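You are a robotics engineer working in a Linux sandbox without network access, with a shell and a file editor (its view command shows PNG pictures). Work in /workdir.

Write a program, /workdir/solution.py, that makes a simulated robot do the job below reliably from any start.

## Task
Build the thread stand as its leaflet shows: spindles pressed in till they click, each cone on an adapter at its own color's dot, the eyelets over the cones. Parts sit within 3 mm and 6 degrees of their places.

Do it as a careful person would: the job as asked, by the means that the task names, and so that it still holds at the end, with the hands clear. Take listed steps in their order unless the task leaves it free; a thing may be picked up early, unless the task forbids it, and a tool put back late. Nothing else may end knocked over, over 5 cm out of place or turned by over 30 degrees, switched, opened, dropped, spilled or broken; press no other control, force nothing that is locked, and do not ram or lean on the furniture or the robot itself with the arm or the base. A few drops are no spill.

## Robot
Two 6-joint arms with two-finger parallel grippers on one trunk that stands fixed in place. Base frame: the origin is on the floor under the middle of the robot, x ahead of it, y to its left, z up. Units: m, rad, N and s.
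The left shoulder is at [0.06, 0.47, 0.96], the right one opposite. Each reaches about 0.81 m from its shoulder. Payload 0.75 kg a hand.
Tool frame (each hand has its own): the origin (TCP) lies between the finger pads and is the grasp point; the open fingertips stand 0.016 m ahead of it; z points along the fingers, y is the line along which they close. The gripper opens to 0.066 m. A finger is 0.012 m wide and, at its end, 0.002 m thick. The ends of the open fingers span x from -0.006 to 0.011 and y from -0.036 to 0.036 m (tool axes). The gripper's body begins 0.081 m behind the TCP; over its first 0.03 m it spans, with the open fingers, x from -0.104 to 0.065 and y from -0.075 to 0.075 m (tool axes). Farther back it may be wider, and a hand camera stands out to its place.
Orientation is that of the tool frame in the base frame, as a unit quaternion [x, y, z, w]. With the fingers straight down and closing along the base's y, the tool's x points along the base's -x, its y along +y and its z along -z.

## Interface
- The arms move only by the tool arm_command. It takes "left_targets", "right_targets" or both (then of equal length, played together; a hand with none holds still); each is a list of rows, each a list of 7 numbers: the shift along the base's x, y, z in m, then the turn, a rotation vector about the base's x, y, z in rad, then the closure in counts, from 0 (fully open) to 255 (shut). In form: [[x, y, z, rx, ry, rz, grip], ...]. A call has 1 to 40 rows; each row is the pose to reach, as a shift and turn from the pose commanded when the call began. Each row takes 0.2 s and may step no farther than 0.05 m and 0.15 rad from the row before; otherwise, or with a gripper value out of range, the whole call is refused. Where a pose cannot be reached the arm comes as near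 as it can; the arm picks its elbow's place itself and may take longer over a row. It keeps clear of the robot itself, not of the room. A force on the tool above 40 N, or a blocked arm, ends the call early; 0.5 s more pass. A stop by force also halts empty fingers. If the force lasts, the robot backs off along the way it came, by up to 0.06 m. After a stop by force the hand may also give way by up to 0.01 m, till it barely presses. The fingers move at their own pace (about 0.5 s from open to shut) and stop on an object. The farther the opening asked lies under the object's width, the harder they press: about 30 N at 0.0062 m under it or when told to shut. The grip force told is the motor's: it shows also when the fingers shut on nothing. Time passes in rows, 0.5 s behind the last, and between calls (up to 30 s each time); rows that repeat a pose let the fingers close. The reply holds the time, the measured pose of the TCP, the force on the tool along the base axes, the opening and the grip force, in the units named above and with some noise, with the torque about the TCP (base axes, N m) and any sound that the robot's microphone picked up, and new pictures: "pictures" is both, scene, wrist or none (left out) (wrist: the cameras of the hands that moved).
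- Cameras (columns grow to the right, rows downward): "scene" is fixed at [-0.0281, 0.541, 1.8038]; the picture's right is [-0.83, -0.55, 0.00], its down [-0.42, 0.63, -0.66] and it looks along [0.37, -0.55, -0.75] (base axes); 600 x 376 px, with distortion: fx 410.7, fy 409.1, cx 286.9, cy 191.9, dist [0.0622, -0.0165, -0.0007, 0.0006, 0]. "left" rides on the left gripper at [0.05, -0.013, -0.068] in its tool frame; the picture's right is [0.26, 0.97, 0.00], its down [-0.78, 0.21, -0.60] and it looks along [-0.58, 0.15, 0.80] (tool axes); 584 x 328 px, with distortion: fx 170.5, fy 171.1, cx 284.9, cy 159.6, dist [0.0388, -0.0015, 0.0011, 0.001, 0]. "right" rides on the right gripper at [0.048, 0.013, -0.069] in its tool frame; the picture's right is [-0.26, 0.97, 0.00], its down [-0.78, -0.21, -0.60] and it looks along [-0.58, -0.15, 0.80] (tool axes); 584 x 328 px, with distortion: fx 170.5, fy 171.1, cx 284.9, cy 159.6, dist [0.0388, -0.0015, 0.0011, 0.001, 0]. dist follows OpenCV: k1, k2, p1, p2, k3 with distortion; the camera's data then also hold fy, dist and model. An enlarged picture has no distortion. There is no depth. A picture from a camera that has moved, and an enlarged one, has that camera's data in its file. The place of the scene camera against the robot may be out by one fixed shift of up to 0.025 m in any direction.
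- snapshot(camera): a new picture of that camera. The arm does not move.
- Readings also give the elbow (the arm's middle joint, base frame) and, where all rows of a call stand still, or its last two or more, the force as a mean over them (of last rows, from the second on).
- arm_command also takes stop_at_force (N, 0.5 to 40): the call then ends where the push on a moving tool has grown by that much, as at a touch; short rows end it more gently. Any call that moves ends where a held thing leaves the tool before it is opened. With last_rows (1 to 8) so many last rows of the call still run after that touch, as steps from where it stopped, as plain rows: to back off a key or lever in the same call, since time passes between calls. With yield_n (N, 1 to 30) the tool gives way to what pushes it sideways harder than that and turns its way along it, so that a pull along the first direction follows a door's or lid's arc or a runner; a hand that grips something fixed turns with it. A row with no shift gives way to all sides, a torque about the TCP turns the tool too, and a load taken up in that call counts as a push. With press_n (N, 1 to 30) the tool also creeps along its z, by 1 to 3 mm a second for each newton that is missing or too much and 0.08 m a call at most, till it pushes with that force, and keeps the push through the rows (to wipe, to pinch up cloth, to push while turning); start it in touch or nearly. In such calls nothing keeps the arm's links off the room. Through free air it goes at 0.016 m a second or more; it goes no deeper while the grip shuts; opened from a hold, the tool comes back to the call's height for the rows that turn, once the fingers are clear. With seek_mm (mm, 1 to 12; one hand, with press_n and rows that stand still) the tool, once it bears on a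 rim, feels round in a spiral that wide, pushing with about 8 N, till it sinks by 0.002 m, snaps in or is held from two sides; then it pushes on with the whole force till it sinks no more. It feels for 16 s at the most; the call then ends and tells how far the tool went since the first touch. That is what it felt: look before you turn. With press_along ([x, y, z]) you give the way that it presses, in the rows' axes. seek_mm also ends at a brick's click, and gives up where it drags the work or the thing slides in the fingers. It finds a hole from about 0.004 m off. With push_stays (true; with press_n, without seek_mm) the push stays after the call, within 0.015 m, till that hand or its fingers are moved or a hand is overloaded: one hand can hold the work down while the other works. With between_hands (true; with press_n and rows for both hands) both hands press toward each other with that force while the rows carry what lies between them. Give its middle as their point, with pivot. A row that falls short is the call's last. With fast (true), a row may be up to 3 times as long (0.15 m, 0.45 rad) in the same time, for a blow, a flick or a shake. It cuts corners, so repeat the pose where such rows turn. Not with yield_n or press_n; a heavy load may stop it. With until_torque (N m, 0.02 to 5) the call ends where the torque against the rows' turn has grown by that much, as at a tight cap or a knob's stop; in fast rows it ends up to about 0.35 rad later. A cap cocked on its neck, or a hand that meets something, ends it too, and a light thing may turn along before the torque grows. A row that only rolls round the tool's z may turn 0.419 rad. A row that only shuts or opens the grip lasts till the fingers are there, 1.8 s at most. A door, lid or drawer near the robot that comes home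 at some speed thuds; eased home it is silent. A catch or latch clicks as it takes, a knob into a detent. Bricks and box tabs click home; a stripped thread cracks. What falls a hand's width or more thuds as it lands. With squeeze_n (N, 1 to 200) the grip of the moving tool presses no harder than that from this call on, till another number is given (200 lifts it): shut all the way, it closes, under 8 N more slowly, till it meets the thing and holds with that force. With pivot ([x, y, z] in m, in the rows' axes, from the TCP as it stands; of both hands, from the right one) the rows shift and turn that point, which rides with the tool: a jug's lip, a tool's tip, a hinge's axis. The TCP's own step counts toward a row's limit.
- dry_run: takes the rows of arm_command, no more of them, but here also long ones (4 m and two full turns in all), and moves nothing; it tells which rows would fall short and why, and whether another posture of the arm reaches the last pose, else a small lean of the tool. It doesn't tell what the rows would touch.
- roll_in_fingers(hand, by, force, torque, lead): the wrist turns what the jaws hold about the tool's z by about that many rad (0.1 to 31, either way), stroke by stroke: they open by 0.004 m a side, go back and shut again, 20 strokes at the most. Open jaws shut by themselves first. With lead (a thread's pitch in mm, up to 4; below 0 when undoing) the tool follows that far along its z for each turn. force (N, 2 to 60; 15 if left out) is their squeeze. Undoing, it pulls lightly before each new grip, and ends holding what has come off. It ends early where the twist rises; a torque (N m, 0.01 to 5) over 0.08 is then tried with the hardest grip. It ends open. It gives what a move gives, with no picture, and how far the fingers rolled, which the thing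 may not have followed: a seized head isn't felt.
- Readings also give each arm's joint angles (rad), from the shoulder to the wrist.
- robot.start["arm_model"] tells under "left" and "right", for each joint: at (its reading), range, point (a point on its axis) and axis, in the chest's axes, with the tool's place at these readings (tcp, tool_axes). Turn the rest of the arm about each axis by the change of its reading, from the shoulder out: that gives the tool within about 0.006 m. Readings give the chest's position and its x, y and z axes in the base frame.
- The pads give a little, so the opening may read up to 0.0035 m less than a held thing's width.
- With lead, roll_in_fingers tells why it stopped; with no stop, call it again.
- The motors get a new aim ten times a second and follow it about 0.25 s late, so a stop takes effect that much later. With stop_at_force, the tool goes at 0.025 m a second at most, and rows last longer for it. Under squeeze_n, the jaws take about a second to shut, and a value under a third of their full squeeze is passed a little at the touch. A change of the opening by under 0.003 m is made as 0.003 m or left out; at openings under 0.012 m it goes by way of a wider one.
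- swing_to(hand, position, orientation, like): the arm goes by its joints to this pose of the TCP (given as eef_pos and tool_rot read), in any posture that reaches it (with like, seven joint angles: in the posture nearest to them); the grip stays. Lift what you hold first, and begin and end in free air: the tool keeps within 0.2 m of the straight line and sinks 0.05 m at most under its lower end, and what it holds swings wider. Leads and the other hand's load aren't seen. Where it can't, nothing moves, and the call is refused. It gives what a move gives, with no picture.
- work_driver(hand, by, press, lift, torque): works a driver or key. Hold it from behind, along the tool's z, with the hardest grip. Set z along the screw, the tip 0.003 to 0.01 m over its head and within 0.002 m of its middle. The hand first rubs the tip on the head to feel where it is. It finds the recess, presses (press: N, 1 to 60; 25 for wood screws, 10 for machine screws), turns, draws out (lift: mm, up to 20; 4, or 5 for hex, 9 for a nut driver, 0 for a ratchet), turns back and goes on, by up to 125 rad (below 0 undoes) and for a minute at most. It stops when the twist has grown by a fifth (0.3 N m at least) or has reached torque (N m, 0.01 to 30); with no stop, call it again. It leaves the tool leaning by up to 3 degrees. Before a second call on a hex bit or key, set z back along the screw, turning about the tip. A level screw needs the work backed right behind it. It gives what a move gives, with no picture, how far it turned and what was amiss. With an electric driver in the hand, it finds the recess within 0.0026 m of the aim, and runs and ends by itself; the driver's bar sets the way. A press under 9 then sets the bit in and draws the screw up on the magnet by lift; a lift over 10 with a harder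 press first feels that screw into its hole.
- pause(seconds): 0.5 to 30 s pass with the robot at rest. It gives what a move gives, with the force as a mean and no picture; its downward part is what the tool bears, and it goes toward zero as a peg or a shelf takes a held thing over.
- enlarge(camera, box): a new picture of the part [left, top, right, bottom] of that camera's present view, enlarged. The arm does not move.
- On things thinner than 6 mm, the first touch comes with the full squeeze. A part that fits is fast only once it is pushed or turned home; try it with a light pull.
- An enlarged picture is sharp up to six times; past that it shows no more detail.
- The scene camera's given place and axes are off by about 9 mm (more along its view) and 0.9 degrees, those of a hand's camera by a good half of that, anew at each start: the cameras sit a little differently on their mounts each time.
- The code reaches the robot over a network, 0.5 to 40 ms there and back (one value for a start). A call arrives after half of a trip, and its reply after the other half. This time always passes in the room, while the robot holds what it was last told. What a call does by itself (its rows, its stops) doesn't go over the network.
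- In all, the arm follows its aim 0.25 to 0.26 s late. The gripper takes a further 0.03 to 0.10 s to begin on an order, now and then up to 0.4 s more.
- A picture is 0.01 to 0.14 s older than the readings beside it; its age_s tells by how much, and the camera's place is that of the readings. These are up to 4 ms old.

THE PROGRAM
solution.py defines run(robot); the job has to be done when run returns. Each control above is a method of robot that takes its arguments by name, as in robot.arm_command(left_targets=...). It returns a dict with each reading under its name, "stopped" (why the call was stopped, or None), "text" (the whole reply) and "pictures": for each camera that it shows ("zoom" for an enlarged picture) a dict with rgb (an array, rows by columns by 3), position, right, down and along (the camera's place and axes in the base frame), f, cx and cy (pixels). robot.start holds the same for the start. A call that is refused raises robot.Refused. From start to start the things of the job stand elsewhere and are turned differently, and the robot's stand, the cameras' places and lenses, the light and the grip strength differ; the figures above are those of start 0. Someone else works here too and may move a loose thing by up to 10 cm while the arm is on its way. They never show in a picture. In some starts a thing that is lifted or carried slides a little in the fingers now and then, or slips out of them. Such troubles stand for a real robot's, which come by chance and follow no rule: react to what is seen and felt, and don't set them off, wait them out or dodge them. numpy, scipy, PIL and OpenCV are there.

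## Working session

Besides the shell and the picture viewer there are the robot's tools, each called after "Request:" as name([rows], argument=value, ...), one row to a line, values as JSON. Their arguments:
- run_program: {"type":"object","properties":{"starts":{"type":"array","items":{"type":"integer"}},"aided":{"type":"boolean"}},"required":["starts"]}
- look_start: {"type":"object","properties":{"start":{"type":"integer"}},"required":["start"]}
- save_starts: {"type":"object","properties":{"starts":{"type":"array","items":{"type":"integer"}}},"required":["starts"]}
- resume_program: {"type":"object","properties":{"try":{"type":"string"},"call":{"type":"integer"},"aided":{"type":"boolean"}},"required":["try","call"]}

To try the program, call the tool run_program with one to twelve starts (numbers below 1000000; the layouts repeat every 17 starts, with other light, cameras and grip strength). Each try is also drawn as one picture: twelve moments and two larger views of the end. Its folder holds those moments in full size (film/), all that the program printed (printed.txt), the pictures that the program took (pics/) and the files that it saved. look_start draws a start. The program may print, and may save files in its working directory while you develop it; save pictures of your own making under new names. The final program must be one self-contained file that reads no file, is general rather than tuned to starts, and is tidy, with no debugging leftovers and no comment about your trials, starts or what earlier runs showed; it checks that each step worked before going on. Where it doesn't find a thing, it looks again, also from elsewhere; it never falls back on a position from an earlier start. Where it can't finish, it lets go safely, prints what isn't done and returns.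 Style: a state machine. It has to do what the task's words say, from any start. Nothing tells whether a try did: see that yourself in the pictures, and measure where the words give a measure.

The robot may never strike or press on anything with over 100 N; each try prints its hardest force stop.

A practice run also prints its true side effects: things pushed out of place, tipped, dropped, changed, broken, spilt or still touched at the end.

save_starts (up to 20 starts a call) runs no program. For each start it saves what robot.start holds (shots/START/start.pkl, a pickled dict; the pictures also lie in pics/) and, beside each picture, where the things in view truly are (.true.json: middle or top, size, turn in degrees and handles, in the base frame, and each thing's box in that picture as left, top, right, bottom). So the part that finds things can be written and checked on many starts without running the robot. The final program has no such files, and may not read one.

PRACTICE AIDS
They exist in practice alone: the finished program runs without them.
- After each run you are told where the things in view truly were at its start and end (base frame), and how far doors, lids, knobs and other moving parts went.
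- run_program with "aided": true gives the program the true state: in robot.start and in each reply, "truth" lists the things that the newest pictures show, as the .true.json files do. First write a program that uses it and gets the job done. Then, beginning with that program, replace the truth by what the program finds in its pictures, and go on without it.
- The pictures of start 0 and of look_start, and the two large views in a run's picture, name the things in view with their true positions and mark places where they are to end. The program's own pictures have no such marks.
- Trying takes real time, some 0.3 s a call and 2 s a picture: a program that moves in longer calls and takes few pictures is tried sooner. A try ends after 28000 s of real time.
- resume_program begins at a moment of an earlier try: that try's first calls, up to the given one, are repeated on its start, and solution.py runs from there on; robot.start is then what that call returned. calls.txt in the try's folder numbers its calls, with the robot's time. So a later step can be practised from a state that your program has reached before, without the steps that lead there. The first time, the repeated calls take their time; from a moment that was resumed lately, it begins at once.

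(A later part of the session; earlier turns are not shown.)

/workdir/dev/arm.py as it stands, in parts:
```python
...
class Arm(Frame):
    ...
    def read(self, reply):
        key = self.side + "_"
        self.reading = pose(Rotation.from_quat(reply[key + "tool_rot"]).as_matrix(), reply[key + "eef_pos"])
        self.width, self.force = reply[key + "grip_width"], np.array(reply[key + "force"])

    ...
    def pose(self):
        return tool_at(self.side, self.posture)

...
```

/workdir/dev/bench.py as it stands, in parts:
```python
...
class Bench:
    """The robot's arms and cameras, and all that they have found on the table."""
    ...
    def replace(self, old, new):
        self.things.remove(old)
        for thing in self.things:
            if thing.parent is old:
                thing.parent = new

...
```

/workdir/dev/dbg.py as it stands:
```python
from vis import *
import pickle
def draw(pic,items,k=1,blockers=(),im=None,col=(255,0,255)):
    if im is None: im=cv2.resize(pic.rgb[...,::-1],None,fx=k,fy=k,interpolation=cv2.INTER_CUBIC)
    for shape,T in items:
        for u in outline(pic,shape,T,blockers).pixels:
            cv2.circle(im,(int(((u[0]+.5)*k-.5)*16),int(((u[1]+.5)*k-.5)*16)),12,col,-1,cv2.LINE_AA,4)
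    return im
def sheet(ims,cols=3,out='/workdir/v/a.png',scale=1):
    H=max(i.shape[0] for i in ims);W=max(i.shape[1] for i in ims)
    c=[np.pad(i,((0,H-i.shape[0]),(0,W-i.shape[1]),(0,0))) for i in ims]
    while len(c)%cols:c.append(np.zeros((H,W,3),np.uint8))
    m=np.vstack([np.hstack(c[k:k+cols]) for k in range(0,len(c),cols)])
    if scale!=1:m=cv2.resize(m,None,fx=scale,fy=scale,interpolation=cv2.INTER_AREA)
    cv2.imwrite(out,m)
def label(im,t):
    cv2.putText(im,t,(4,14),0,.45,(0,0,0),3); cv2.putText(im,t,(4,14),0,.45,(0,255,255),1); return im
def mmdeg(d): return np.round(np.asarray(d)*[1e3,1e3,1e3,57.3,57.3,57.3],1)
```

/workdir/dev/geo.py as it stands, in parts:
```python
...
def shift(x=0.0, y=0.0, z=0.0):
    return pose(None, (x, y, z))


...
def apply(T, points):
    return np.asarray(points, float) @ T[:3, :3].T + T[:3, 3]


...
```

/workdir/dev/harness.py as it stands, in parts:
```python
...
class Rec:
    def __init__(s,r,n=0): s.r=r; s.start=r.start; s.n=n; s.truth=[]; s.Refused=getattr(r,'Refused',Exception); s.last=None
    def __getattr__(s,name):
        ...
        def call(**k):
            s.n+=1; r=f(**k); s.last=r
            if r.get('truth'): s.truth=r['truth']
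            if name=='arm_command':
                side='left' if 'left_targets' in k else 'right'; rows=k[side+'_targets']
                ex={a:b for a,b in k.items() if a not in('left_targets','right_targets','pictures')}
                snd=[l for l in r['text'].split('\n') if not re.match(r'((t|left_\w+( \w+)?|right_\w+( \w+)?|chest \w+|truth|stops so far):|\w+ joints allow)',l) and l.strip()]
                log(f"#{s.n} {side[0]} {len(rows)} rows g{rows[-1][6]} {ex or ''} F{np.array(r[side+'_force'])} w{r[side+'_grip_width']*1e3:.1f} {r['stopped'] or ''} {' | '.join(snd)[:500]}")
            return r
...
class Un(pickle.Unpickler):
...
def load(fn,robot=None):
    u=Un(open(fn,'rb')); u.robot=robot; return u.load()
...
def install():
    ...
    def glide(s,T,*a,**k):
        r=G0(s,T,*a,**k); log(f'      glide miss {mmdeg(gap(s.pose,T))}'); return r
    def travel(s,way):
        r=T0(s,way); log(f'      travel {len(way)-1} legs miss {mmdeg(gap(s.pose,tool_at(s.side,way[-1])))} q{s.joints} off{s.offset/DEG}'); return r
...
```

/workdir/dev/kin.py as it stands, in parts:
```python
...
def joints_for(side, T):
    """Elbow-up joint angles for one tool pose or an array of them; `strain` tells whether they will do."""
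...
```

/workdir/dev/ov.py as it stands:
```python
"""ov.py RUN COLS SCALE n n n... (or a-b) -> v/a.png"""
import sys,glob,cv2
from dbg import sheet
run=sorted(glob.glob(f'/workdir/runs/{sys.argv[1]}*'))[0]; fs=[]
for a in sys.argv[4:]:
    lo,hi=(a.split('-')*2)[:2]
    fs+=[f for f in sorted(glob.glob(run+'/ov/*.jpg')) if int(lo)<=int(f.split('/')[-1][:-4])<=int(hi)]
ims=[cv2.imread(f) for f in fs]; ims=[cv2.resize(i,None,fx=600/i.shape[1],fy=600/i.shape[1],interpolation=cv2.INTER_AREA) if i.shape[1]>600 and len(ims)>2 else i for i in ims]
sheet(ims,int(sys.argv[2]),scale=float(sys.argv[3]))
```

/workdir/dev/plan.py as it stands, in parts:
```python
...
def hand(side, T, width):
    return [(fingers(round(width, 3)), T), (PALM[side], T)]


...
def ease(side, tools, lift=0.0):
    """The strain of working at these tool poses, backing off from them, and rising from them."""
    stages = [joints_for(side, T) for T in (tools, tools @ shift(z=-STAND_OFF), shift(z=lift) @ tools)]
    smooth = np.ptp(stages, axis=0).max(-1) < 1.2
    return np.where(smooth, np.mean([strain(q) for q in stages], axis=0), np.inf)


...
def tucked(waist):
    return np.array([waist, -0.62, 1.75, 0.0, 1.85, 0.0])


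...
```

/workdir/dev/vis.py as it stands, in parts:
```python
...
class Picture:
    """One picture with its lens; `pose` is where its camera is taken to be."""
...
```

Request:
run_program(starts=[16,9], aided=true)

```text
start 16: the program ran to its end; ended at 438 s after 277 calls; force stops 0; side effects: none; picture: runs/018_start16/film.png
truly, at the start (base frame, m): thread stand base middle [0.512, -0.216, 0.928], turned -87.0 degrees; cone adapter middle [0.36, -0.062, 0.922], turned -110.0 degrees; red thread cone middle [0.357, -0.533, 0.95], turned 26.0 degrees; cone adapter middle [0.42, -0.224, 0.922], turned -107.0 degrees; yellow thread cone middle [0.444, -0.402, 0.95], turned -109.0 degrees; cone adapter middle [0.336, -0.155, 0.922], turned -41.0 degrees; green thread cone middle [0.365, -0.448, 0.95], turned -97.0 degrees; cone adapter middle [0.355, -0.288, 0.922], turned 52.0 degrees; blue thread cone middle [0.461, -0.5, 0.95], turned -5.0 degrees; flat mast middle [0.417, 0.023, 0.994], turned -85.0 degrees; thread guide bar middle [0.542, -0.519, 0.917], turned -92.0 degrees; cone spindle middle [0.357, 0.224, 0.922], turned -143.0 degrees; cone spindle middle [0.401, 0.192, 0.963], turned -85.0 degrees; cone spindle middle [0.407, 0.135, 0.963], turned -85.0 degrees; cone spindle middle [0.339, -0.015, 0.922], turned 71.0 degrees; thread stand leaflet middle [0.694, -0.24, 1.042], turned -90.0 degrees
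truly, at the end (base frame, m): thread stand base middle [0.512, -0.216, 0.928], turned -87.0 degrees; cone adapter middle [0.503, -0.315, 0.944], turned -164.0 degrees; red thread cone middle [0.491, -0.118, 0.972], turned 47.0 degrees; cone adapter middle [0.5, -0.249, 0.944], turned -163.0 degrees; yellow thread cone middle [0.449, -0.402, 0.95], turned -116.0 degrees; cone adapter middle [0.496, -0.183, 0.945], turned -64.0 degrees; green thread cone middle [0.365, -0.448, 0.95], turned -97.0 degrees; blue thread cone middle [0.461, -0.5, 0.95], turned -5.0 degrees; flat mast middle [0.417, 0.023, 0.994], turned -85.0 degrees; thread guide bar middle [0.542, -0.519, 0.917], turned -92.0 degrees; cone spindle middle [0.504, -0.315, 0.954], turned 7.0 degrees; cone spindle middle [0.496, -0.183, 0.955], turned -145.0 degrees; cone spindle middle [0.492, -0.118, 0.954], turned -102.0 degrees; cone spindle middle [0.5, -0.249, 0.954], turned -33.0 degrees; flower vase middle [0.65, -0.52, 1.009], turned 90.0 degrees; spares drawer middle [0.465, -0.49, 0.75], slid to 0.0 (shut 0.0, open 0.32)
truly, parts that move: glue drawer slides from 0 (shut) to 320 (open) mm: 0 at the start, 0 to 0 on the way, 0 at the end; spares drawer slides from 0 (shut) to 320 (open) mm: 0 at the start, 0 to 0 on the way, 0 at the end
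['red', 'yellow', 'green', 'blue']
spindle peck [ 0.1  0.3 -7.2 -0.2  0.1 -0.2]
spindle 10 [-1.  -1.3 13.8] False [ 0.1  0.   0.6 -0.2  0.1  0. ]
spindle 15 [ 1.   0.1 17.6] True [-0.4 -0.2 -0.2 -0.   0.4 -0.3]
spindle seated [ 0.   0.   0.4 -0.   0.1  0. ]
spindle peck [ 2.6  0.8 -0.4  0.1 -0.9  0.5]
spindle peck [ 2.7  1.4  0.4 -0.1 -1.2  0.2]
spindle felt [ -1.2   0.3 -11.3   0.7  -2.4   1.3]
spindle 10 [-0.9 -0.8  6.7] False [ 1.3  1.   8.8  0.9 -0.7 -0.2]
spindle 15 [-0.2 -0.3 11.5] False [ 1.4  1.   8.8  0.9 -0.7  0. ]
spindle 20 [ 1.4  3.  15.1] False [ 1.5  1.   8.8  1.2 -0.8 -0.1]
spindle 24 [-0.3 -0.2 20.1] False [ 0.6  1.1  8.4  1.5 -0.5 -0.4]
spindle 28 [-1.2  2.2 23.1] False [-1.6  1.9  6.7  1.7 -0.3 -0.5]
spindle 31 [ 1.4  4.1 23. ] False [-7.1  4.5 -1.1  1.7  0.7 -0.1]
spindle seated [ 0.1  0.1  1.4 -0.   0.   0. ]
spindle peck [-0.3 -0.2 -7.5 -0.  -0.2  0. ]
spindle 10 [ 3.2  1.6 14.7] False [-0.2 -0.2  1.4  0.1 -0.1  0.3]
spindle 15 [ 7.1  3.8 18. ] True [-0.  -0.2  0.8  0.1 -0.2  0.3]
spindle seated [ 0.  -0.   0.3  0.1  0.5 -0. ]
spindle peck [ 1.   1.   0.   0.1 -0.7  0.2]
spindle peck [-0.   0.6 -6.   0.1 -0.3 -0.2]
spindle 10 [ 0.4 -0.9 12. ] False [ 0.4  0.6  1.5  0.  -0.6 -0.4]
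spindle 15 [ 2.5 -0.6 16. ] False [ 0.2  0.6  1.3  0.2 -0.8 -0.4]
spindle 20 [ 8.7  1.2 18.3] True [ 0.4  0.5  0.3  0.1 -0.7 -0.5]
spindle seated [ 0.  -0.   0.5 -0.1  0.1  0. ]
adapter peck [ 0.9  0.6 -4.3 -0.2 -0.4  0.2]
adapter 4 [4.4 4.2 3.8] False [ 1.1  0.7  2.3  0.5 -0.7  0.2]
adapter seated [0.2 0.  0.1 0.2 0.2 0. ]
adapter peck [ 0.5 -2.  -6.6  0.3 -0.4 -0.1]
adapter 4 [3.1 2.8 7.7] False [ 0.  -0.4  0.   0.7 -0.6  0.1]
adapter seated [-0.1  0.2  0.3 -0.2  0.5 -0. ]
adapter peck [ 0.3 -0.  -4.3  0.  -0.3 -0.1]
adapter 4 [-5.6 -2.6  8.7] False [ 0.4  0.6  0.7 -0.1 -0.1  0.2]
adapter seated [-0.   0.4  0.5  0.4 -0.6 -0. ]
adapter peck [ 0.8  0.3 -6.   0.1 -0.  -0. ]
adapter 4 [4.2 1.9 3.6] False [ 0.6  0.8  1.2  0.4 -0.3  0. ]
adapter seated [0.2 0.1 0.  0.3 0.1 0. ]
red cone peck [-0.7  0.1 -6.8 -0.3  0.2  0.3]
red cone 4 [-1.5 -0.7  4.9] False [ 1.8  0.4  0.7 -0.   0.   0.6]
red cone seated [-0.  -0.1  1.9  0.7  0.3 -0. ]
pick: the right hand was stopped
done 9 calls 277 wall 553 cpu 88

start 9: the program ran to its end; ended at 179 s after 62 calls; force stops 0; side effects: threads spindle2 is still touched; picture: runs/018_start9/film.png
truly, at the start (base frame, m): thread stand base middle [0.548, -0.171, 0.928], turned -93.0 degrees; cone adapter middle [0.447, -0.082, 0.922], turned 108.0 degrees; red thread cone middle [0.427, -0.526, 0.95], turned -169.0 degrees; cone adapter middle [0.438, -0.162, 0.922], turned 87.0 degrees; yellow thread cone middle [0.539, -0.408, 0.95], turned -135.0 degrees; cone adapter middle [0.437, -0.211, 0.922], turned -19.0 degrees; green thread cone middle [0.449, -0.357, 0.95], turned 164.0 degrees; cone adapter middle [0.452, -0.281, 0.922], turned -8.0 degrees; blue thread cone middle [0.539, -0.561, 0.95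], turned -25.0 degrees; flat mast middle [0.496, 0.01, 0.994], turned -82.0 degrees; thread guide bar middle [0.634, -0.441, 0.917], turned -94.0 degrees; cone spindle middle [0.421, 0.294, 0.92], turned -156.0 degrees; cone spindle middle [0.474, 0.179, 0.963], turned -82.0 degrees; cone spindle middle [0.482, 0.121, 0.963], turned -82.0 degrees; cone spindle middle [0.489, 0.064, 0.963], turned -82.0 degrees; spindle rack middle [0.481, 0.127, 0.923], turned -82.0 degrees
truly, at the end (base frame, m): thread stand base middle [0.548, -0.171, 0.928], turned -93.0 degrees; cone adapter middle [0.447, -0.082, 0.922], turned 108.0 degrees; red thread cone middle [0.427, -0.526, 0.95], turned -169.0 degrees; cone adapter middle [0.438, -0.162, 0.922], turned 87.0 degrees; yellow thread cone middle [0.539, -0.408, 0.95], turned -135.0 degrees; cone adapter middle [0.437, -0.211, 0.922], turned -19.0 degrees; green thread cone middle [0.449, -0.357, 0.95], turned 164.0 degrees; cone adapter middle [0.452, -0.281, 0.922], turned -8.0 degrees; blue thread cone middle [0.539, -0.561, 0.95], turned -25.0 degrees; flat mast middle [0.496, 0.01, 0.994], turned -82.0 degrees; thread guide bar middle [0.634, -0.441, 0.917], turned -94.0 degrees; cone spindle middle [0.421, 0.294, 0.92], turned -156.0 degrees; cone spindle middle [0.474, 0.179, 0.963], turned -82.0 degrees; cone spindle middle [0.482, 0.122, 1.002], turned -84.0 degrees; cone spindle middle [0.524, -0.102, 0.959], turned -53.0 degrees; spindle rack middle [0.481, 0.127, 0.923], turned -82.0 degrees
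['red', 'yellow', 'green', 'blue']
spindle peck [ 4.8 -0.2 -0.3  0.9 -0.5 -1.1]
spindle peck [ 2.5  0.5 -0.5  0.8 -0.3 -0.3]
spindle felt [ 4.4 -3.3 -3.7  1.3 -0.4 -0.9]
spindle 10 [-2.2 -1.8 20.8] False [ 3.2  9.9  5.3  0.5 -0.9 -0.1]
spindle 15 [ 3.2  1.1 20.2] False [ 3.9  8.2 -8.8 -0.5 -0.4 -0.1]
spindle 20 [ 4.1  1.  24.4] False [  3.2   6.6 -14.9  -1.2  -0.1  -0.1]
spindle 24 [ 1.9  1.  26.6] False [  3.1   6.6 -14.8  -1.2  -0.2   0. ]
spindle 28 [ 1.4 -0.2 30.2] False [  3.    6.5 -14.8  -1.2  -0.1   0.1]
spindle 31 [ 0.  -0.5 34. ] False [  3.3   6.5 -14.9  -1.4  -0.3   0.1]
spindle seated [0. 0. 0. 0. 0. 0.]
line_up: no free way for the right hand
done 1 calls 62 wall 262 cpu 123
```

```bash
cd /workdir && awk '/== call/{n++} n>=8 && n<=12' runs/018_start16/log.txt | cut -c1-330; tail -32 runs/018_start16/log.txt | cut -c1-330
```

```text
== call 43 PICK spindle done 1 wall 96 cpu 30
#44 r 19 rows g158  F[0.3 1.8 2.8] w24.6  
      travel 3 legs miss [-0.   2.   0.2  0.  -0.2 -0.1] q[ 1.18  0.7   1.07 -0.66  0.45  0.74] off[ 0.86  0.06  0.2  -0.65 -1.33  2.11]
#45 r 2 rows g158  F[0.2 1.9 2.2] w24.6  
   #46 right rack sh0.84 cov0.34 sup106 d[ 1.   0.8 -0.1 -0.1 -0.1  0.3]
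   #46 right spindle sh0.92 cov0.31 sup117 d[-0.5 -0.5  0.3  0.   0.  -0.3]
   #46 right spindle sh0.91 cov0.60 sup120 d[ 0.1  0.1 -0.  -0.   0.   0. ]
#47 r 3 rows g158  F[ -4.6 -10.5  -0.7] w24.6  
      glide miss [ 0.9 -0.7 -1.9 -0.5 -0.   0.2]
   #48 right spindle sh0.89 cov0.51 sup166 d[-0.1 -0.1 -0.1  0.  -0.1  0.1]
#49 r 4 rows g158  F[ -5.3 -11.8  -1.5] w24.6  
      glide miss [ 0.8 -0.3  1.   0.4  0.  -0.1]
#50 r 2 rows g255  F[-2.7 -3.5  0.7] w9.4  
#51 r 4 rows g255  F[ -5.1 -11.5  -0.8] w9.4  
      glide miss [ 1.2 -0.8 -3.5 -0.3  0.  -0.2]
   #52 right spindle sh0.86 cov0.49 sup158 d[ 0.1  0.1  0.4 -0.3  0.1  0.1]
== call 52 LINE_UP spindle done 1 wall 118 cpu 39
#53 r 40 rows g255  F[-3.  -3.7 -2.6] w9.3  
#54 r 11 rows g255  F[-3.8 -5.  -0.5] w9.3  
      travel 3 legs miss [-2.7  0.6  0.9 -0.4 -0.1 -0. ] q[ 0.91  0.45  1.53 -1.13  1.23  1.82] off[ 0.87  0.04  0.31 -0.65 -1.21  1.84]
   #55 right spindle sh0.79 cov0.76 sup146 d[ 0.1 -0.1 -0.1 -0.4  0.   0.4]
   #56 scene base sh0.80 cov0.89 sup114 d[-0.  -0.  -0.4 -0.  -0.  -0. ]
   #56 scene spindle sh0.86 cov0.97 sup21 d[ 0.2 -0.2  0.   0.   0.   0. ]
   #57 right base sh0.88 cov0.56 sup172 d[-0.9 -0.6  1.4  0.   0.2 -0.5]
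   #57 right spindle sh0.79 cov0.77 sup140 d[-0. -0.  0. -0. -0.  0.]
#58 r 4 rows g255  F[-0.3 -0.4  0.5] w9.3  
      glide miss [ 0.1 -0.1  1.2  0.3 -0.2 -0.1]
   #59 right base sh0.81 cov0.70 sup184 d[-0.2 -0.  -0.1  0.   0.  -0.1]
   #59 right spindle sh0.79 cov0.79 sup139 d[ 0.  -0.1  0.1 -0.1  0.   0.1]
#60 r 5 rows g255  F[0.6 1.1 4.9] w9.3  
      glide miss [ 2.1  0.7  6.6  0.1 -0.9  0.5]
#61 r 3 rows g255  F[ 0.2  0.  -0.3] w9.3  
#62 r 3 rows g255  F[ 0.3 -0.3 -3.4] w9.3  
      glide miss [-0.2 -0.5 -0.6  0.1  0.1  0.1]
   #63 right base sh0.83 cov0.83 sup187 d[-0.1  0.4  0.2 -0.  -0.  -0. ]
   #63 right spindle sh0.79 cov0.83 sup139 d[-0.  -0.   0.1 -0.   0.  -0. ]
#64 r 2 rows g255  F[-0.7 -1.   1.2] w9.3  
      glide miss [ 0.4  0.2  2.2  0.1 -0.1  0.2]
   #65 right base sh0.83 cov0.87 sup187 d[-0.5 -0.9 -0.3  0.1  0.  -0.1]
   #65 right spindle sh0.76 cov0.86 sup135 d[ 0.  0. -0.  0. -0.  0.]
#66 r 5 rows g255  F[-1.7 -1.   6.8] w9.3  
      glide miss [ 2.   1.4  7.4 -0.1 -1.2  0.2]
#67 r 3 rows g255 {'press_n': 8, 'seek_mm': 4, 'press_along': [0, 0, -1]} F[ 0.9  1.2 -0.1] w9.6 stopped in row 3 (right hand): it sank and bears again, or is held from two sides; the commanded pose is now the measured one the right tool went since the first touch: [-0.0043, -0.0012, -0.0117] | stopped in row 3 (right hand): it 
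== call 67 PRESS_HOME spindle done 1 wall 162 cpu 41
#68 r 2 rows g255  F[-5.3 -5.8 -0.5] w9.6  
      glide miss [ 1.   0.9  9.6  0.8 -0.9  0.1]
#69 r 3 rows g255  F[-0.9 -0.8  6.7] w9.6  
#70 r 3 rows g255  F[-0.2 -0.3 11.5] w9.6  
#71 r 3 rows g255  F[ 1.4  3.  15.1] w9.6  
#72 r 3 rows g255  F[-0.3 -0.2 20.1] w9.6  
#73 r 3 rows g255  F[-1.2  2.2 23.1] w9.8  
#74 r 3 rows g255  F[ 1.4  4.1 23. ] w9.6  
#75 r 3 rows g255  F[ 1.4  1.1 -3.8] w9.6  
#76 r 2 rows g158  F[ 0.5  1.2 -0.7] w24.6  
#77 r 5 rows g158  F[ 0.9 -0.2 -4. ] w24.6  
      glide miss [ 1.1  2.8  8.2  0.7 -0.7  0.1]
== call 77 CHECK_SEAT spindle done 1 wall 174 cpu 41
   #78 right base sh0.89 cov0.92 sup204 d[ 0.1  0.9 -0.2 -0.  -0.1  0.1]
   #78 right spindle sh0.81 cov0.98 sup153 d[ 0.5  1.3  0.2  0.   0.  -0.1]
== call 78 NEXT_STEP spindle done 2 wall 174 cpu 41
      glide miss [ 1.4 -1.1  0.9 -0.  -0.2 -0.4]
   #262 right red cone sh0.71 cov0.90 sup103 d[-0.  -0.1 -0.   0.1 -0.  -0. ]
#263 r 4 rows g255  F[1.3 0.8 2.2] w34.6  
      glide miss [-0.5  0.4  0.2 -0.3  0.2  0.3]
== call 263 PRESS_HOME red cone done 8 wall 527 cpu 87
#264 r 9 rows g255  F[ 2.4 -0.4  2.9] w34.6  
      glide miss [ 1.6  0.5  0.8 -0.3 -0.2  0.6]
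#265 r 3 rows g255  F[-1.5 -0.7  4.9] w34.6  
#266 r 3 rows g255  F[-5.  -4.7 -2.1] w34.6  
#267 r 2 rows g67  F[-0.3 -0.9 -0.2] w48.6  
#268 r 5 rows g67  F[ 2.2  1.3 -2.2] w48.6  
      glide miss [-1.4 -1.1 -6.2 -0.6  0.9  0.1]
== call 268 CHECK_SEAT red cone done 8 wall 541 cpu 87
   #269 right red cone sh0.76 cov0.80 sup110 d[-0.2  0.9 -1.7  0.   0.3  0.7]
== call 269 NEXT_STEP red cone done 9 wall 541 cpu 88
== call 269 PICK yellow cone done 9 wall 541 cpu 88
#270 r 14 rows g67  F[0.3 0.7 2. ] w48.6  
      travel 3 legs miss [ 2.1  2.   7.5  0.4 -0.9  0.3] q[ 0.16 -0.09  1.8   0.04  1.18 -0.15] off[ 0.32  0.16 -0.23 -0.2  -1.15  2.11]
#271 r 2 rows g67  F[ 1.1 -0.6  2. ] w48.6  
   #272 right base sh0.68 cov0.87 sup120 d[ 1.1  2.8 -0.3 -0.1 -0.   0.6]
   #272 right blue cone sh0.83 cov0.84 sup111 d[-0.2  0.4  1.3  0.1  0.2 -0.1]
   #272 right bar sh0.75 cov0.73 sup146 d[-0.2  0.1  0.1 -0.1  0.  -0. ]
   #272 right yellow cone sh0.79 cov0.76 sup104 d[-0.1  0.   0.   0.   0.   0. ]
#273 r 4 rows g67  F[0.2 0.6 2.6] w48.6  
      glide miss [-1.3 -1.1 -0.6 -0.1 -0.1 -0.1]
   #274 right yellow cone sh0.66 cov0.79 sup97 d[-0.3 -0.4  0.1  0.1 -0.   0.1]
#275 r 5 rows g67  F[1.3 0.4 2.7] w48.6  
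      glide miss [-1.  -0.2  0.5  0.1 -0.1 -0.1]
#276 r 2 rows g255  F[-1.3 -1.8  3.8] w35.5  
#277 r 4 rows g255  F[-1.5  0.4 -0.7] w0.0 stopped in row 4 (right hand): the held thing left the tool; the commanded pose is now the measured one stopped in row 4 (right hand): the held thing left the tool; the commanded pose is now the measured one
      glide miss [-1.3 -0.1 -0.3 -0.3  0.4 -0. ]
== call 277 RECOVER yellow cone done 9 wall 552 cpu 88
```

```bash
cd /workdir && awk '/== call/{n++} n>=3' runs/018_start9/log.txt | cut -c1-400
```

```text
== call 18 PICK spindle done 0 wall 50 cpu 21
#19 r 16 rows g0  F[-4.5 -7.5 -1.7] w66.0  
      travel 2 legs miss [ 4.2 -2.4 -1.9 -0.1  0.1 -0.1] q[ 1.08  0.59  1.2  -0.99  0.75  1.28] off[ 1.7  -0.07  0.12 -2.16 -0.82  1.63]
#20 r 2 rows g158  F[-3.9 -5.6 -0.5] w24.7  
   #21 right base sh0.81 cov0.93 sup93 d[ 2.  -0.6 -3.4 -0.2  0.4  0.6]
   #21 right spindle sh0.90 cov0.79 sup134 d[ 0.2  0.7 -1.3 -0.   0.1  0.1]
   #21 right spindle sh0.89 cov0.82 sup130 d[-0.  0. -0. -0.  0.  0.]
   #21 right spindle sh0.77 cov0.89 sup112 d[ 0.1  0.1  0.   0.  -0.  -0. ]
#22 r 2 rows g158  F[-4.2 -8.1 -0.3] w24.7  
      glide miss [-0.9  0.7  1.  -0.1 -0.4 -0.1]
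   #23 right spindle sh0.85 cov0.83 sup163 d[ 0.1 -0.   0.3 -0.   0.1 -0. ]
#24 r 5 rows g158  F[-5.8 -8.8  0.5] w24.7  
      glide miss [-0.1  1.1 -1.1 -0.   0.1  0.1]
#25 r 2 rows g255  F[-3.8 -5.2  0.4] w9.6  
#26 r 4 rows g255  F[-0.3  1.  -4.2] w9.6  
      glide miss [ 0.6 -0.7 -0.7  0.1  0.2  0.2]
   #27 right spindle sh0.88 cov0.73 sup151 d[-0.4 -0.5 -2.   0.2  0.  -0.2]
== call 27 LINE_UP spindle done 0 wall 132 cpu 77
#28 r 40 rows g255  F[-6.1 -2.7 -1.7] w9.6  
#29 r 6 rows g255  F[-5.8 -3.3  0.2] w9.6  
      travel 3 legs miss [-2.4 -0.4  2.9  0.2  0.6  0.1] q[ 0.49  0.51  1.36  1.15  0.74 -1.43] off[ 0.97  0.27 -0.28 -1.41 -0.94  0.16]
   #30 right spindle sh0.87 cov0.37 sup151 d[ 0.  0. -0. -0.  0.  0.]
   #31 scene base sh0.70 cov0.92 sup93 d[-0.   0.  -0.4 -0.  -0.   0. ]
   #31 scene spindle sh0.93 cov1.00 sup104 d[ 1.4 -1.2  1.6  0.5 -0.2 -0.2]
   #32 right base sh0.91 cov0.53 sup38 d[ 0.5  0.6  0.7 -0.   0.1  0.1]
   #32 right spindle sh0.87 cov0.38 sup148 d[ 0. -0. -0.  0.  0.  0.]
#33 r 4 rows g255  F[2.3 1.  2. ] w9.6  
      glide miss [ 3.3 -1.4  0.1 -0.1 -0.5 -0.3]
   #34 right base sh0.88 cov0.44 sup44 d[-0.2 -0.4  0.2  0.   0.1  0. ]
   #34 right spindle sh0.86 cov0.35 sup147 d[ 0.  -0.1  0.   0.  -0.   0. ]
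#35 r 5 rows g255  F[2.5 1.7 6.7] w9.6  
      glide miss [ 4.4 -1.   6.7  0.9 -0.5 -1.1]
#36 r 3 rows g255  F[4.4 1.7 0.4] w9.6  
#37 r 3 rows g255  F[-0.1  0.4 -3.1] w9.6  
      glide miss [-2.2  1.9 -3.3 -0.1 -0.   0. ]
   #38 right base sh0.90 cov0.33 sup47 d[-0.2 -0.   0.2  0.   0.1 -0. ]
   #38 right spindle sh0.86 cov0.31 sup146 d[-0.1  0.2 -1.1  1.7 -0.4 -0.3]
#39 r 2 rows g255  F[ 6.2  3.8 -0.9] w9.6  
      glide miss [ 1.  -0.   4.9  0.3 -0.3  0. ]
   #40 right base sh0.93 cov0.31 sup38 d[ 0.1 -0.   0.1 -0.  -0.   0. ]
   #40 right spindle sh0.87 cov0.27 sup148 d[-0.   0.1 -0.1  0.1 -0.  -0. ]
#41 r 6 rows g255  F[ 1.4 -0.2  6.8] w9.6  
      glide miss [ 2.3 -0.1  6.5  0.8 -0.3 -0.3]
#42 r 3 rows g255 {'press_n': 8, 'seek_mm': 4, 'press_along': [0, 0, -1]} F[-4.7 -4.4  8.7] w9.6  the right tool went since the first touch: [0.0016, -0.0041, -0.0031]
== call 42 PRESS_HOME spindle done 0 wall 175 cpu 79
#43 r 2 rows g255  F[-2.7 -2.1 13.8] w9.6  
      glide miss [ 2.4  5.5  6.3  0.6 -0.8 -0.2]
#44 r 3 rows g255  F[-2.2 -1.8 20.8] w9.6  
#45 r 3 rows g255  F[ 3.2  1.1 20.2] w6.5  
#46 r 3 rows g255  F[ 4.1  1.  24.4] w6.2  
#47 r 3 rows g255  F[ 1.9  1.  26.6] w6.2  
#48 r 3 rows g255  F[ 1.4 -0.2 30.2] w6.2  
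#49 r 3 rows g255  F[ 0.  -0.5 34. ] w6.2  
#50 r 3 rows g255  F[-5.4 -5.4  8.9] w6.0  
#51 r 2 rows g158  F[-1.2 -0.3 -0.2] w25.2  
#52 r 5 rows g158  F[ 6.8  2.9 -1.2] w25.2  
      glide miss [ -5.2   3.7 -24.1  -1.9   1.5   0.5]
== call 52 CHECK_SEAT spindle done 0 wall 188 cpu 79
   #53 right base sh0.85 cov0.40 sup42 d[ 0.4 -0.3  0.6 -0.   0.  -0.1]
   #53 right spindle FAILED
== call 53 NEXT_STEP spindle done 1 wall 189 cpu 79
== call 53 PICK spindle done 1 wall 189 cpu 79
#54 r 39 rows g158  F[0.7 2.2 2.7] w25.2  
      travel 3 legs miss [-0.8  0.8  1.6  0.1 -0.1  0. ] q[ 1.08  0.61  1.16 -0.82  0.53 -2.12] off[ 0.71 -0.01  0.13 -1.91 -0.89  0.03]
#55 r 2 rows g158  F[-1.1  0.1  2.3] w25.2  
   #56 right rack sh0.84 cov0.70 sup90 d[ 2.   0.1 -0.1 -0.   0.4 -0.3]
   #56 right spindle sh0.82 cov0.62 sup75 d[ 0.1  0.  -0.1 -0.1 -0.1  0. ]
   #56 right spindle sh0.60 cov0.48 sup38 d[ 0.1 -0.1  0.3  0.   0.1 -0. ]
   #56 right spindle sh0.84 cov0.66 sup64 d[ 0.1  0.  -0.1 -0.1 -0.   0. ]
#57 r 3 rows g158  F[-5.3 -8.5 -0.5] w25.2  
      glide miss [-0.1 -1.3 -3.  -0.1 -0.   0. ]
   #58 right spindle sh0.88 cov0.62 sup123 d[-0.3 -0.1 -0.7 -0.1 -0.   0.1]
#59 r 4 rows g158  F[ -5.8 -10.3  -1.6] w25.2  
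      glide miss [-0.2  0.4  1.3 -0.2  0.1 -0.2]
#60 r 2 rows g255  F[-3.4 -7.1 -0.4] w9.6  
#61 r 4 rows g255  F[ 0.  -0.5 -4.1] w9.6  
      glide miss [ 1.6 -0.8 -1.8  0.  -0.1 -0.3]
   #62 right spindle sh0.83 cov0.61 sup56 d[ 1.   2.1 -1.7 -0.3  1.  -0.3]
== call 62 LINE_UP spindle done 1 wall 262 cpu 122
== call 62 RECOVER spindle done 1 wall 262 cpu 123
```

```bash
cd /workdir/dev && python ov.py 018_start9 2 1 27 31 34 40 53 62; python - <<'EOF'
import pickle
D=pickle.load(open('../data/5.pkl','rb')); print(D.keys(),[(type(x)) for x in D['log'][0]], D['log'][0][:2])
am=D['start']['arm_model']
for s in am: print(s,[ (j['axis'],j['at']) for j in am[s]['joints']] if 'joints' in am[s] else am[s])
EOF
```

```text
dict_keys(['log', 'truth', 'start']) [<class 'str'>, <class 'str'>, <class 'NoneType'>, <class 'dict'>] ('fing', 'left')
left {'at': [1.05784, 0.39392, 0.0, 0.80896, 0.00157, 1.96227, 1.0561], 'range': [[-3.05433, 3.05433], [-1.81514, 1.22173], [0.0, 0.0], [0.03491, 3.10669], [-3.05433, 3.05433], [-1.8326, 2.19911], [-3.05433, 3.05433]], 'point': [[0.06, 0.47, -0.048], [0.06, 0.47, 0.0], [0.06, 0.47, 0.0], [0.1435, 0.3218, 0.2542], [0.2351, 0.1592, 0.3261], [0.2809, 0.0779, 0.3621], [0.2795, 0.0799, 0.2573]], 'axis': [[0.0, 0.0, -1.0], [0.8713, 0.4907, 0.0], [0.0, 0.0, 0.0], [0.8713, 0.4907, 0.0], [-0.4579, 0.813, -0.3596], [0.8716, 0.4902, -0.0015], [0.0128, -0.0198, 0.9997]], 'slides': [False, False, False, False, False, False, False], 'tcp': [0.2784, 0.0818, 0.1624], 'tool_axes': [[-0.9999, 0.0014, 0.0121], [0.0017, 0.9998, 0.0198], [-0.012, 0.0198, -0.9997]]}
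right {'at': [0.87546, 0.14416, 0.0, 1.17391, -0.00122, 1.84289, 0.87249], 'range': [[-3.05433, 3.05433], [-1.81514, 1.22173], [0.0, 0.0], [0.03491, 3.10669], [-3.05433, 3.05433], [-1.8326, 2.19911], [-3.05433, 3.05433]], 'point': [[0.06, -0.47, -0.0481], [0.06, -0.47, 0.0], [0.06, -0.47, 0.0], [0.1254, -0.3917, 0.2883], [0.2494, -0.243, 0.3384], [0.3115, -0.1686, 0.3634], [0.3103, -0.1703, 0.2587]], 'axis': [[0.0, 0.0, 1.0], [-0.7678, 0.6407, 0.0], [0.0, 0.0, 0.0], [-0.7678, 0.6407, 0.0], [0.6203, 0.7434, 0.2501], [-0.7676, 0.6409, -0.0011], [-0.0115, -0.0155, -0.9998]], 'slides': [False, False, False, False, False, False, False], 'tcp': [0.3092, -0.1717, 0.1637], 'tool_axes': [[-0.9999, -0.0017, 0.0107], [-0.0019, 0.9999, -0.0155], [-0.0107, -0.0155, -0.9998]]}
```

View /workdir/v/a.png

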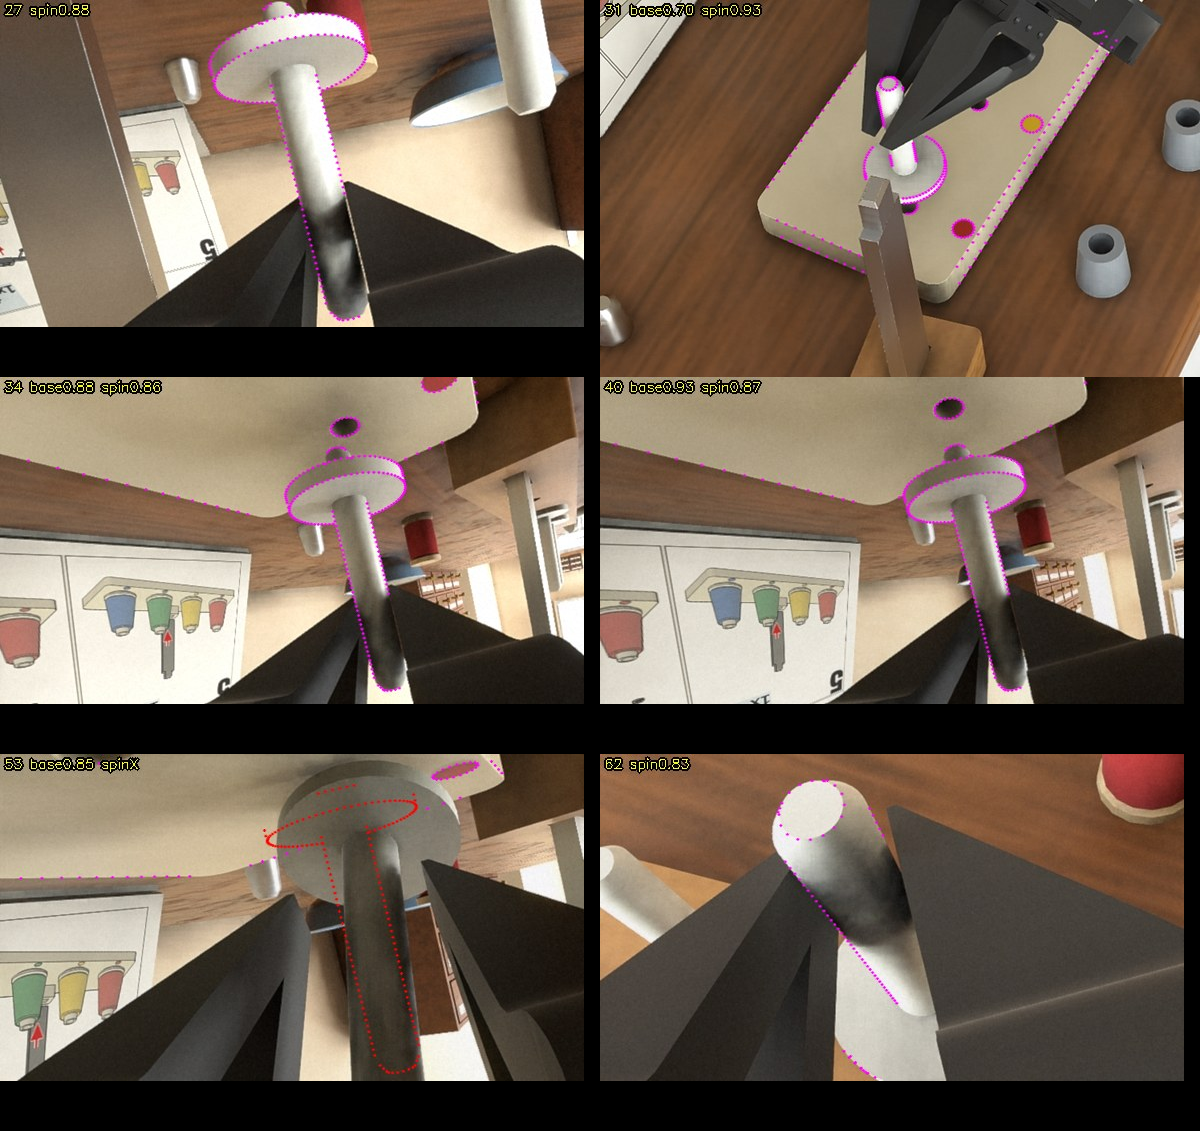

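```bash
cd /workdir/dev && python - <<'EOF'
s=open('harness.py').read()
s=s.replace("""                ex={a:b""","""                s.moves.append((s.n,side,np.array(rows),r[side+'_joint angles'],r[side+'_eef_pos'],r[side+'_tool_rot'],r['stopped'],'press_n' in k,r['t'])); pickle.dump((s.moves,{a:b for a,b in s.start.items() if a!='pictures'}),open('moves.pkl','wb'))
                ex={a:b""")
s=s.replace("s.last=None","s.last=None; s.moves=[]")
s=s.replace("""joints allow)'""","""joints allow|stopped in row)'""")
open('harness.py','w').write(s)
EOF
grep -c "stopped in row" harness.py
cat > ../solution.py <<'EOF'
import sys; sys.path.insert(0,'/workdir/dev')
import harness
from harness import *
def run(robot):
    harness.LOG=open('log.txt','w'); harness.install(); R=harness.REC=Rec(robot)
    b=Bench(R); rng=np.random.default_rng(int(abs(robot.start['right_eef_pos'][0])*1e4))
    b.arms[0].travel([b.arms[0].posture,tucked(0.9)])
    arm=b.arms[1]; out=[]
    for k in range(10):
        while True:
            T=pose(rot(EZ*rng.uniform(-.9,1.2))@rot(-EY*rng.uniform(0,1.0))@DOWN,(rng.uniform(.45,.55),rng.uniform(-.35,-.1),1.11))
            if ease('right',T[None],.04)[0]<1.5 and min(apply(S,s.vertices)[:,2].min() for s,S in hand('right',T,.066))>1.085: break
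        arm.travel([arm.posture,joints_for('right',shift(z=.08)@T),joints_for('right',shift(z=.03)@T)])
        for z in (.02,.015,.011,.005,.018,.014,.010,.010,.004):
            arm.glide(shift(z=z)@T,.004)
        p=R.snapshot(camera='right'); out.append((joints_for('right',Picture(p['pictures']['right']).pose@inv(arm.camera.told_mount)),R.moves[-1][3],p.get('right_joint angles')))
        R.pause(seconds=10); out[-1]+=(R.last['right_joint angles'],)
    for a,j,j2,j3 in out[:5]: print((a-np.delete(j,2))*1e3,(np.delete(j3,2)-np.delete(j,2))*1e3,j2 is not None)
EOF
```

```text
1
```

Request:
run_program(starts=[9,16,5], aided=true)

```text
start 9: the program ran to its end; ended at 226 s after 121 calls; force stops 0; side effects: none; picture: runs/019_start9/film.png
truly, at the start (base frame, m): thread stand base middle [0.548, -0.171, 0.928], turned -93.0 degrees; cone adapter middle [0.447, -0.082, 0.922], turned 108.0 degrees; red thread cone middle [0.427, -0.526, 0.95], turned -169.0 degrees; cone adapter middle [0.438, -0.162, 0.922], turned 87.0 degrees; yellow thread cone middle [0.539, -0.408, 0.95], turned -135.0 degrees; cone adapter middle [0.437, -0.211, 0.922], turned -19.0 degrees; green thread cone middle [0.449, -0.357, 0.95], turned 164.0 degrees; cone adapter middle [0.452, -0.281, 0.922], turned -8.0 degrees; blue thread cone middle [0.539, -0.561, 0.95], turned -25.0 degrees; flat mast middle [0.496, 0.01, 0.994], turned -82.0 degrees; thread guide bar middle [0.634, -0.441, 0.917], turned -94.0 degrees; cone spindle middle [0.421, 0.294, 0.92], turned -156.0 degrees; cone spindle middle [0.474, 0.179, 0.963], turned -82.0 degrees; cone spindle middle [0.482, 0.121, 0.963], turned -82.0 degrees; cone spindle middle [0.489, 0.064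, 0.963], turned -82.0 degrees; spindle rack middle [0.481, 0.127, 0.923], turned -82.0 degrees
truly, at the end (base frame, m): thread stand base middle [0.548, -0.171, 0.928], turned -93.0 degrees; cone adapter middle [0.447, -0.082, 0.922], turned 108.0 degrees; red thread cone middle [0.427, -0.526, 0.95], turned -169.0 degrees; cone adapter middle [0.438, -0.162, 0.922], turned 87.0 degrees; yellow thread cone middle [0.539, -0.408, 0.95], turned -135.0 degrees; cone adapter middle [0.437, -0.211, 0.922], turned -19.0 degrees; green thread cone middle [0.449, -0.357, 0.95], turned 164.0 degrees; cone adapter middle [0.452, -0.281, 0.922], turned -8.0 degrees; blue thread cone middle [0.539, -0.561, 0.95], turned -25.0 degrees; flat mast middle [0.496, 0.01, 0.994], turned -82.0 degrees; thread guide bar middle [0.634, -0.441, 0.917], turned -94.0 degrees; cone spindle middle [0.421, 0.294, 0.92], turned -156.0 degrees; cone spindle middle [0.474, 0.179, 0.963], turned -82.0 degrees; cone spindle middle [0.482, 0.121, 0.963], turned -82.0 degrees; cone spindle middle [0.489, 0.064, 0.963], turned -82.0 degrees; thread stand leaflet middle [0.794, -0.19, 1.042], turned -90.0 degrees
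[-0.85  2.81 -3.79 -1.52  1.69 -0.03] [ 2.  2.  5. -1. -1.  1.] False
[ 0.99  4.91 -8.5  -2.05  1.87  1.71] [ 2. -3.  4.  0. -1.  0.] False
[ 1.38  3.72 -4.66 -2.62  0.24  1.5 ] [ 2. -2.  7. -2. -4. -1.] False
[-0.52  0.9  -3.18 -1.26  1.49 -1.88] [ 2.  2.  5. -1. -2.  2.] False
[-0.32  1.28 -3.94 -1.9   1.16  0.48] [-2. -5.  5. -1. -1.  1.] False

start 16: the program ran to its end; ended at 220 s after 121 calls; force stops 0; side effects: none; picture: runs/019_start16/film.png
truly, at the start (base frame, m): thread stand base middle [0.512, -0.216, 0.928], turned -87.0 degrees; cone adapter middle [0.36, -0.062, 0.922], turned -110.0 degrees; red thread cone middle [0.357, -0.533, 0.95], turned 26.0 degrees; cone adapter middle [0.42, -0.224, 0.922], turned -107.0 degrees; yellow thread cone middle [0.444, -0.402, 0.95], turned -109.0 degrees; cone adapter middle [0.336, -0.155, 0.922], turned -41.0 degrees; green thread cone middle [0.365, -0.448, 0.95], turned -97.0 degrees; cone adapter middle [0.355, -0.288, 0.922], turned 52.0 degrees; blue thread cone middle [0.461, -0.5, 0.95], turned -5.0 degrees; flat mast middle [0.417, 0.023, 0.994], turned -85.0 degrees; thread guide bar middle [0.542, -0.519, 0.917], turned -92.0 degrees; cone spindle middle [0.357, 0.224, 0.922], turned -143.0 degrees; cone spindle middle [0.401, 0.192, 0.963], turned -85.0 degrees; cone spindle middle [0.407, 0.135, 0.963], turned -85.0 degrees; cone spindle middle [0.339, -0.015, 0.922], turned 71.0 degrees; thread stand leaflet middle [0.694, -0.24, 1.042], turned -90.0 degrees
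truly, at the end (base frame, m): thread stand base middle [0.512, -0.216, 0.928], turned -87.0 degrees; cone adapter middle [0.36, -0.062, 0.922], turned -110.0 degrees; red thread cone middle [0.357, -0.533, 0.95], turned 26.0 degrees; cone adapter middle [0.42, -0.224, 0.922], turned -107.0 degrees; yellow thread cone middle [0.444, -0.402, 0.95], turned -109.0 degrees; cone adapter middle [0.336, -0.155, 0.922], turned -41.0 degrees; green thread cone middle [0.365, -0.448, 0.95], turned -97.0 degrees; cone adapter middle [0.355, -0.288, 0.922], turned 52.0 degrees; blue thread cone middle [0.461, -0.5, 0.95], turned -5.0 degrees; flat mast middle [0.417, 0.023, 0.994], turned -85.0 degrees; thread guide bar middle [0.542, -0.519, 0.917], turned -92.0 degrees; cone spindle middle [0.357, 0.224, 0.922], turned -143.0 degrees; cone spindle middle [0.401, 0.192, 0.963], turned -85.0 degrees; cone spindle middle [0.407, 0.135, 0.963], turned -85.0 degrees; cone spindle middle [0.339, -0.015, 0.922], turned 71.0 degrees; thread stand leaflet middle [0.694, -0.24, 1.042], turned -90.0 degrees
[-1.07  1.36 -2.25  1.33 -2.1  -1.47] [ 0.  0.  5. -2. -2.  2.] False
[-0.06  1.35 -1.82  0.27 -0.42 -1.29] [ 2. -3.  5. -2. -2.  0.] False
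[-0.9  -5.05  7.13  2.38 -3.55  0.14] [-2. -5.  4.  0. -2.  0.] False
[-1.97  0.87 -2.45  3.93 -1.86 -2.07] [ 2. -4.  4.  0. -2.  2.] False
[ 1.08 -2.14  2.49  1.61 -1.7   0.36] [ 2. -4.  4. -2. -1.  1.] False

start 5: the program ran to its end; ended at 223 s after 121 calls; force stops 0; side effects: none; picture: runs/019_start5/film.png
truly, at the start (base frame, m): thread stand base middle [0.57, -0.19, 0.928], turned -90.0 degrees; cone adapter middle [0.484, -0.054, 0.922], turned 112.0 degrees; red thread cone middle [0.479, -0.47, 0.95], turned -81.0 degrees; cone adapter middle [0.47, -0.152, 0.922], turned -99.0 degrees; yellow thread cone middle [0.531, -0.395, 0.95], turned -63.0 degrees; cone adapter middle [0.462, -0.2, 0.922], turned -3.0 degrees; green thread cone middle [0.436, -0.32, 0.95], turned 142.0 degrees; cone adapter middle [0.48, -0.251, 0.922], turned -98.0 degrees; blue thread cone middle [0.56, -0.508, 0.95], turned -68.0 degrees; flat mast middle [0.51, 0.057, 0.994], turned -79.0 degrees; thread guide bar middle [0.636, -0.445, 0.917], turned -90.0 degrees; cone spindle middle [0.517, 0.26, 0.935], turned -24.0 degrees; cone spindle middle [0.478, 0.224, 0.963], turned -79.0 degrees; cone spindle middle [0.456, 0.118, 0.934], turned -158.0 degrees; cone spindle middle [0.548, 0.02, 0.922], turned 163.0 degrees; spindle rack middle [0.488, 0.173, 0.923], turned -79.0 degrees
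truly, at the end (base frame, m): thread stand base middle [0.57, -0.19, 0.928], turned -90.0 degrees; cone adapter middle [0.484, -0.054, 0.922], turned 112.0 degrees; red thread cone middle [0.479, -0.47, 0.95], turned -81.0 degrees; cone adapter middle [0.47, -0.152, 0.922], turned -99.0 degrees; yellow thread cone middle [0.531, -0.395, 0.95], turned -63.0 degrees; cone adapter middle [0.462, -0.2, 0.922], turned -3.0 degrees; green thread cone middle [0.436, -0.32, 0.95], turned 142.0 degrees; cone adapter middle [0.48, -0.251, 0.922], turned -98.0 degrees; blue thread cone middle [0.56, -0.508, 0.95], turned -68.0 degrees; flat mast middle [0.51, 0.057, 0.994], turned -79.0 degrees; thread guide bar middle [0.636, -0.445, 0.917], turned -90.0 degrees; cone spindle middle [0.517, 0.26, 0.935], turned -24.0 degrees; cone spindle middle [0.478, 0.224, 0.963], turned -79.0 degrees; cone spindle middle [0.456, 0.118, 0.934], turned -158.0 degrees; cone spindle middle [0.548, 0.02, 0.922], turned 163.0 degrees; thread stand leaflet middle [0.784, -0.186, 1.042], turned -89.0 degrees
[ 0.73  2.29 -4.74 -1.37  1.36  2.96] [ 2.  2.  5.  0. -2.  0.] False
[  3.15   5.63 -12.82  -1.13   2.5    3.75] [ 2. -7.  7.  0. -5.  0.] False
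[  2.94   5.29 -11.45  -2.06   3.05   7.65] [2. 2. 4. 2. 0. 0.] False
[ 2.6   2.92 -8.64 -1.96  1.47  5.07] [ 0. -6.  5.  0. -1.  0.] False
[ 4.56  1.96 -7.11 -3.22 -2.82  6.1 ] [-2.  1.  1.  0.  0. -2.] False
```

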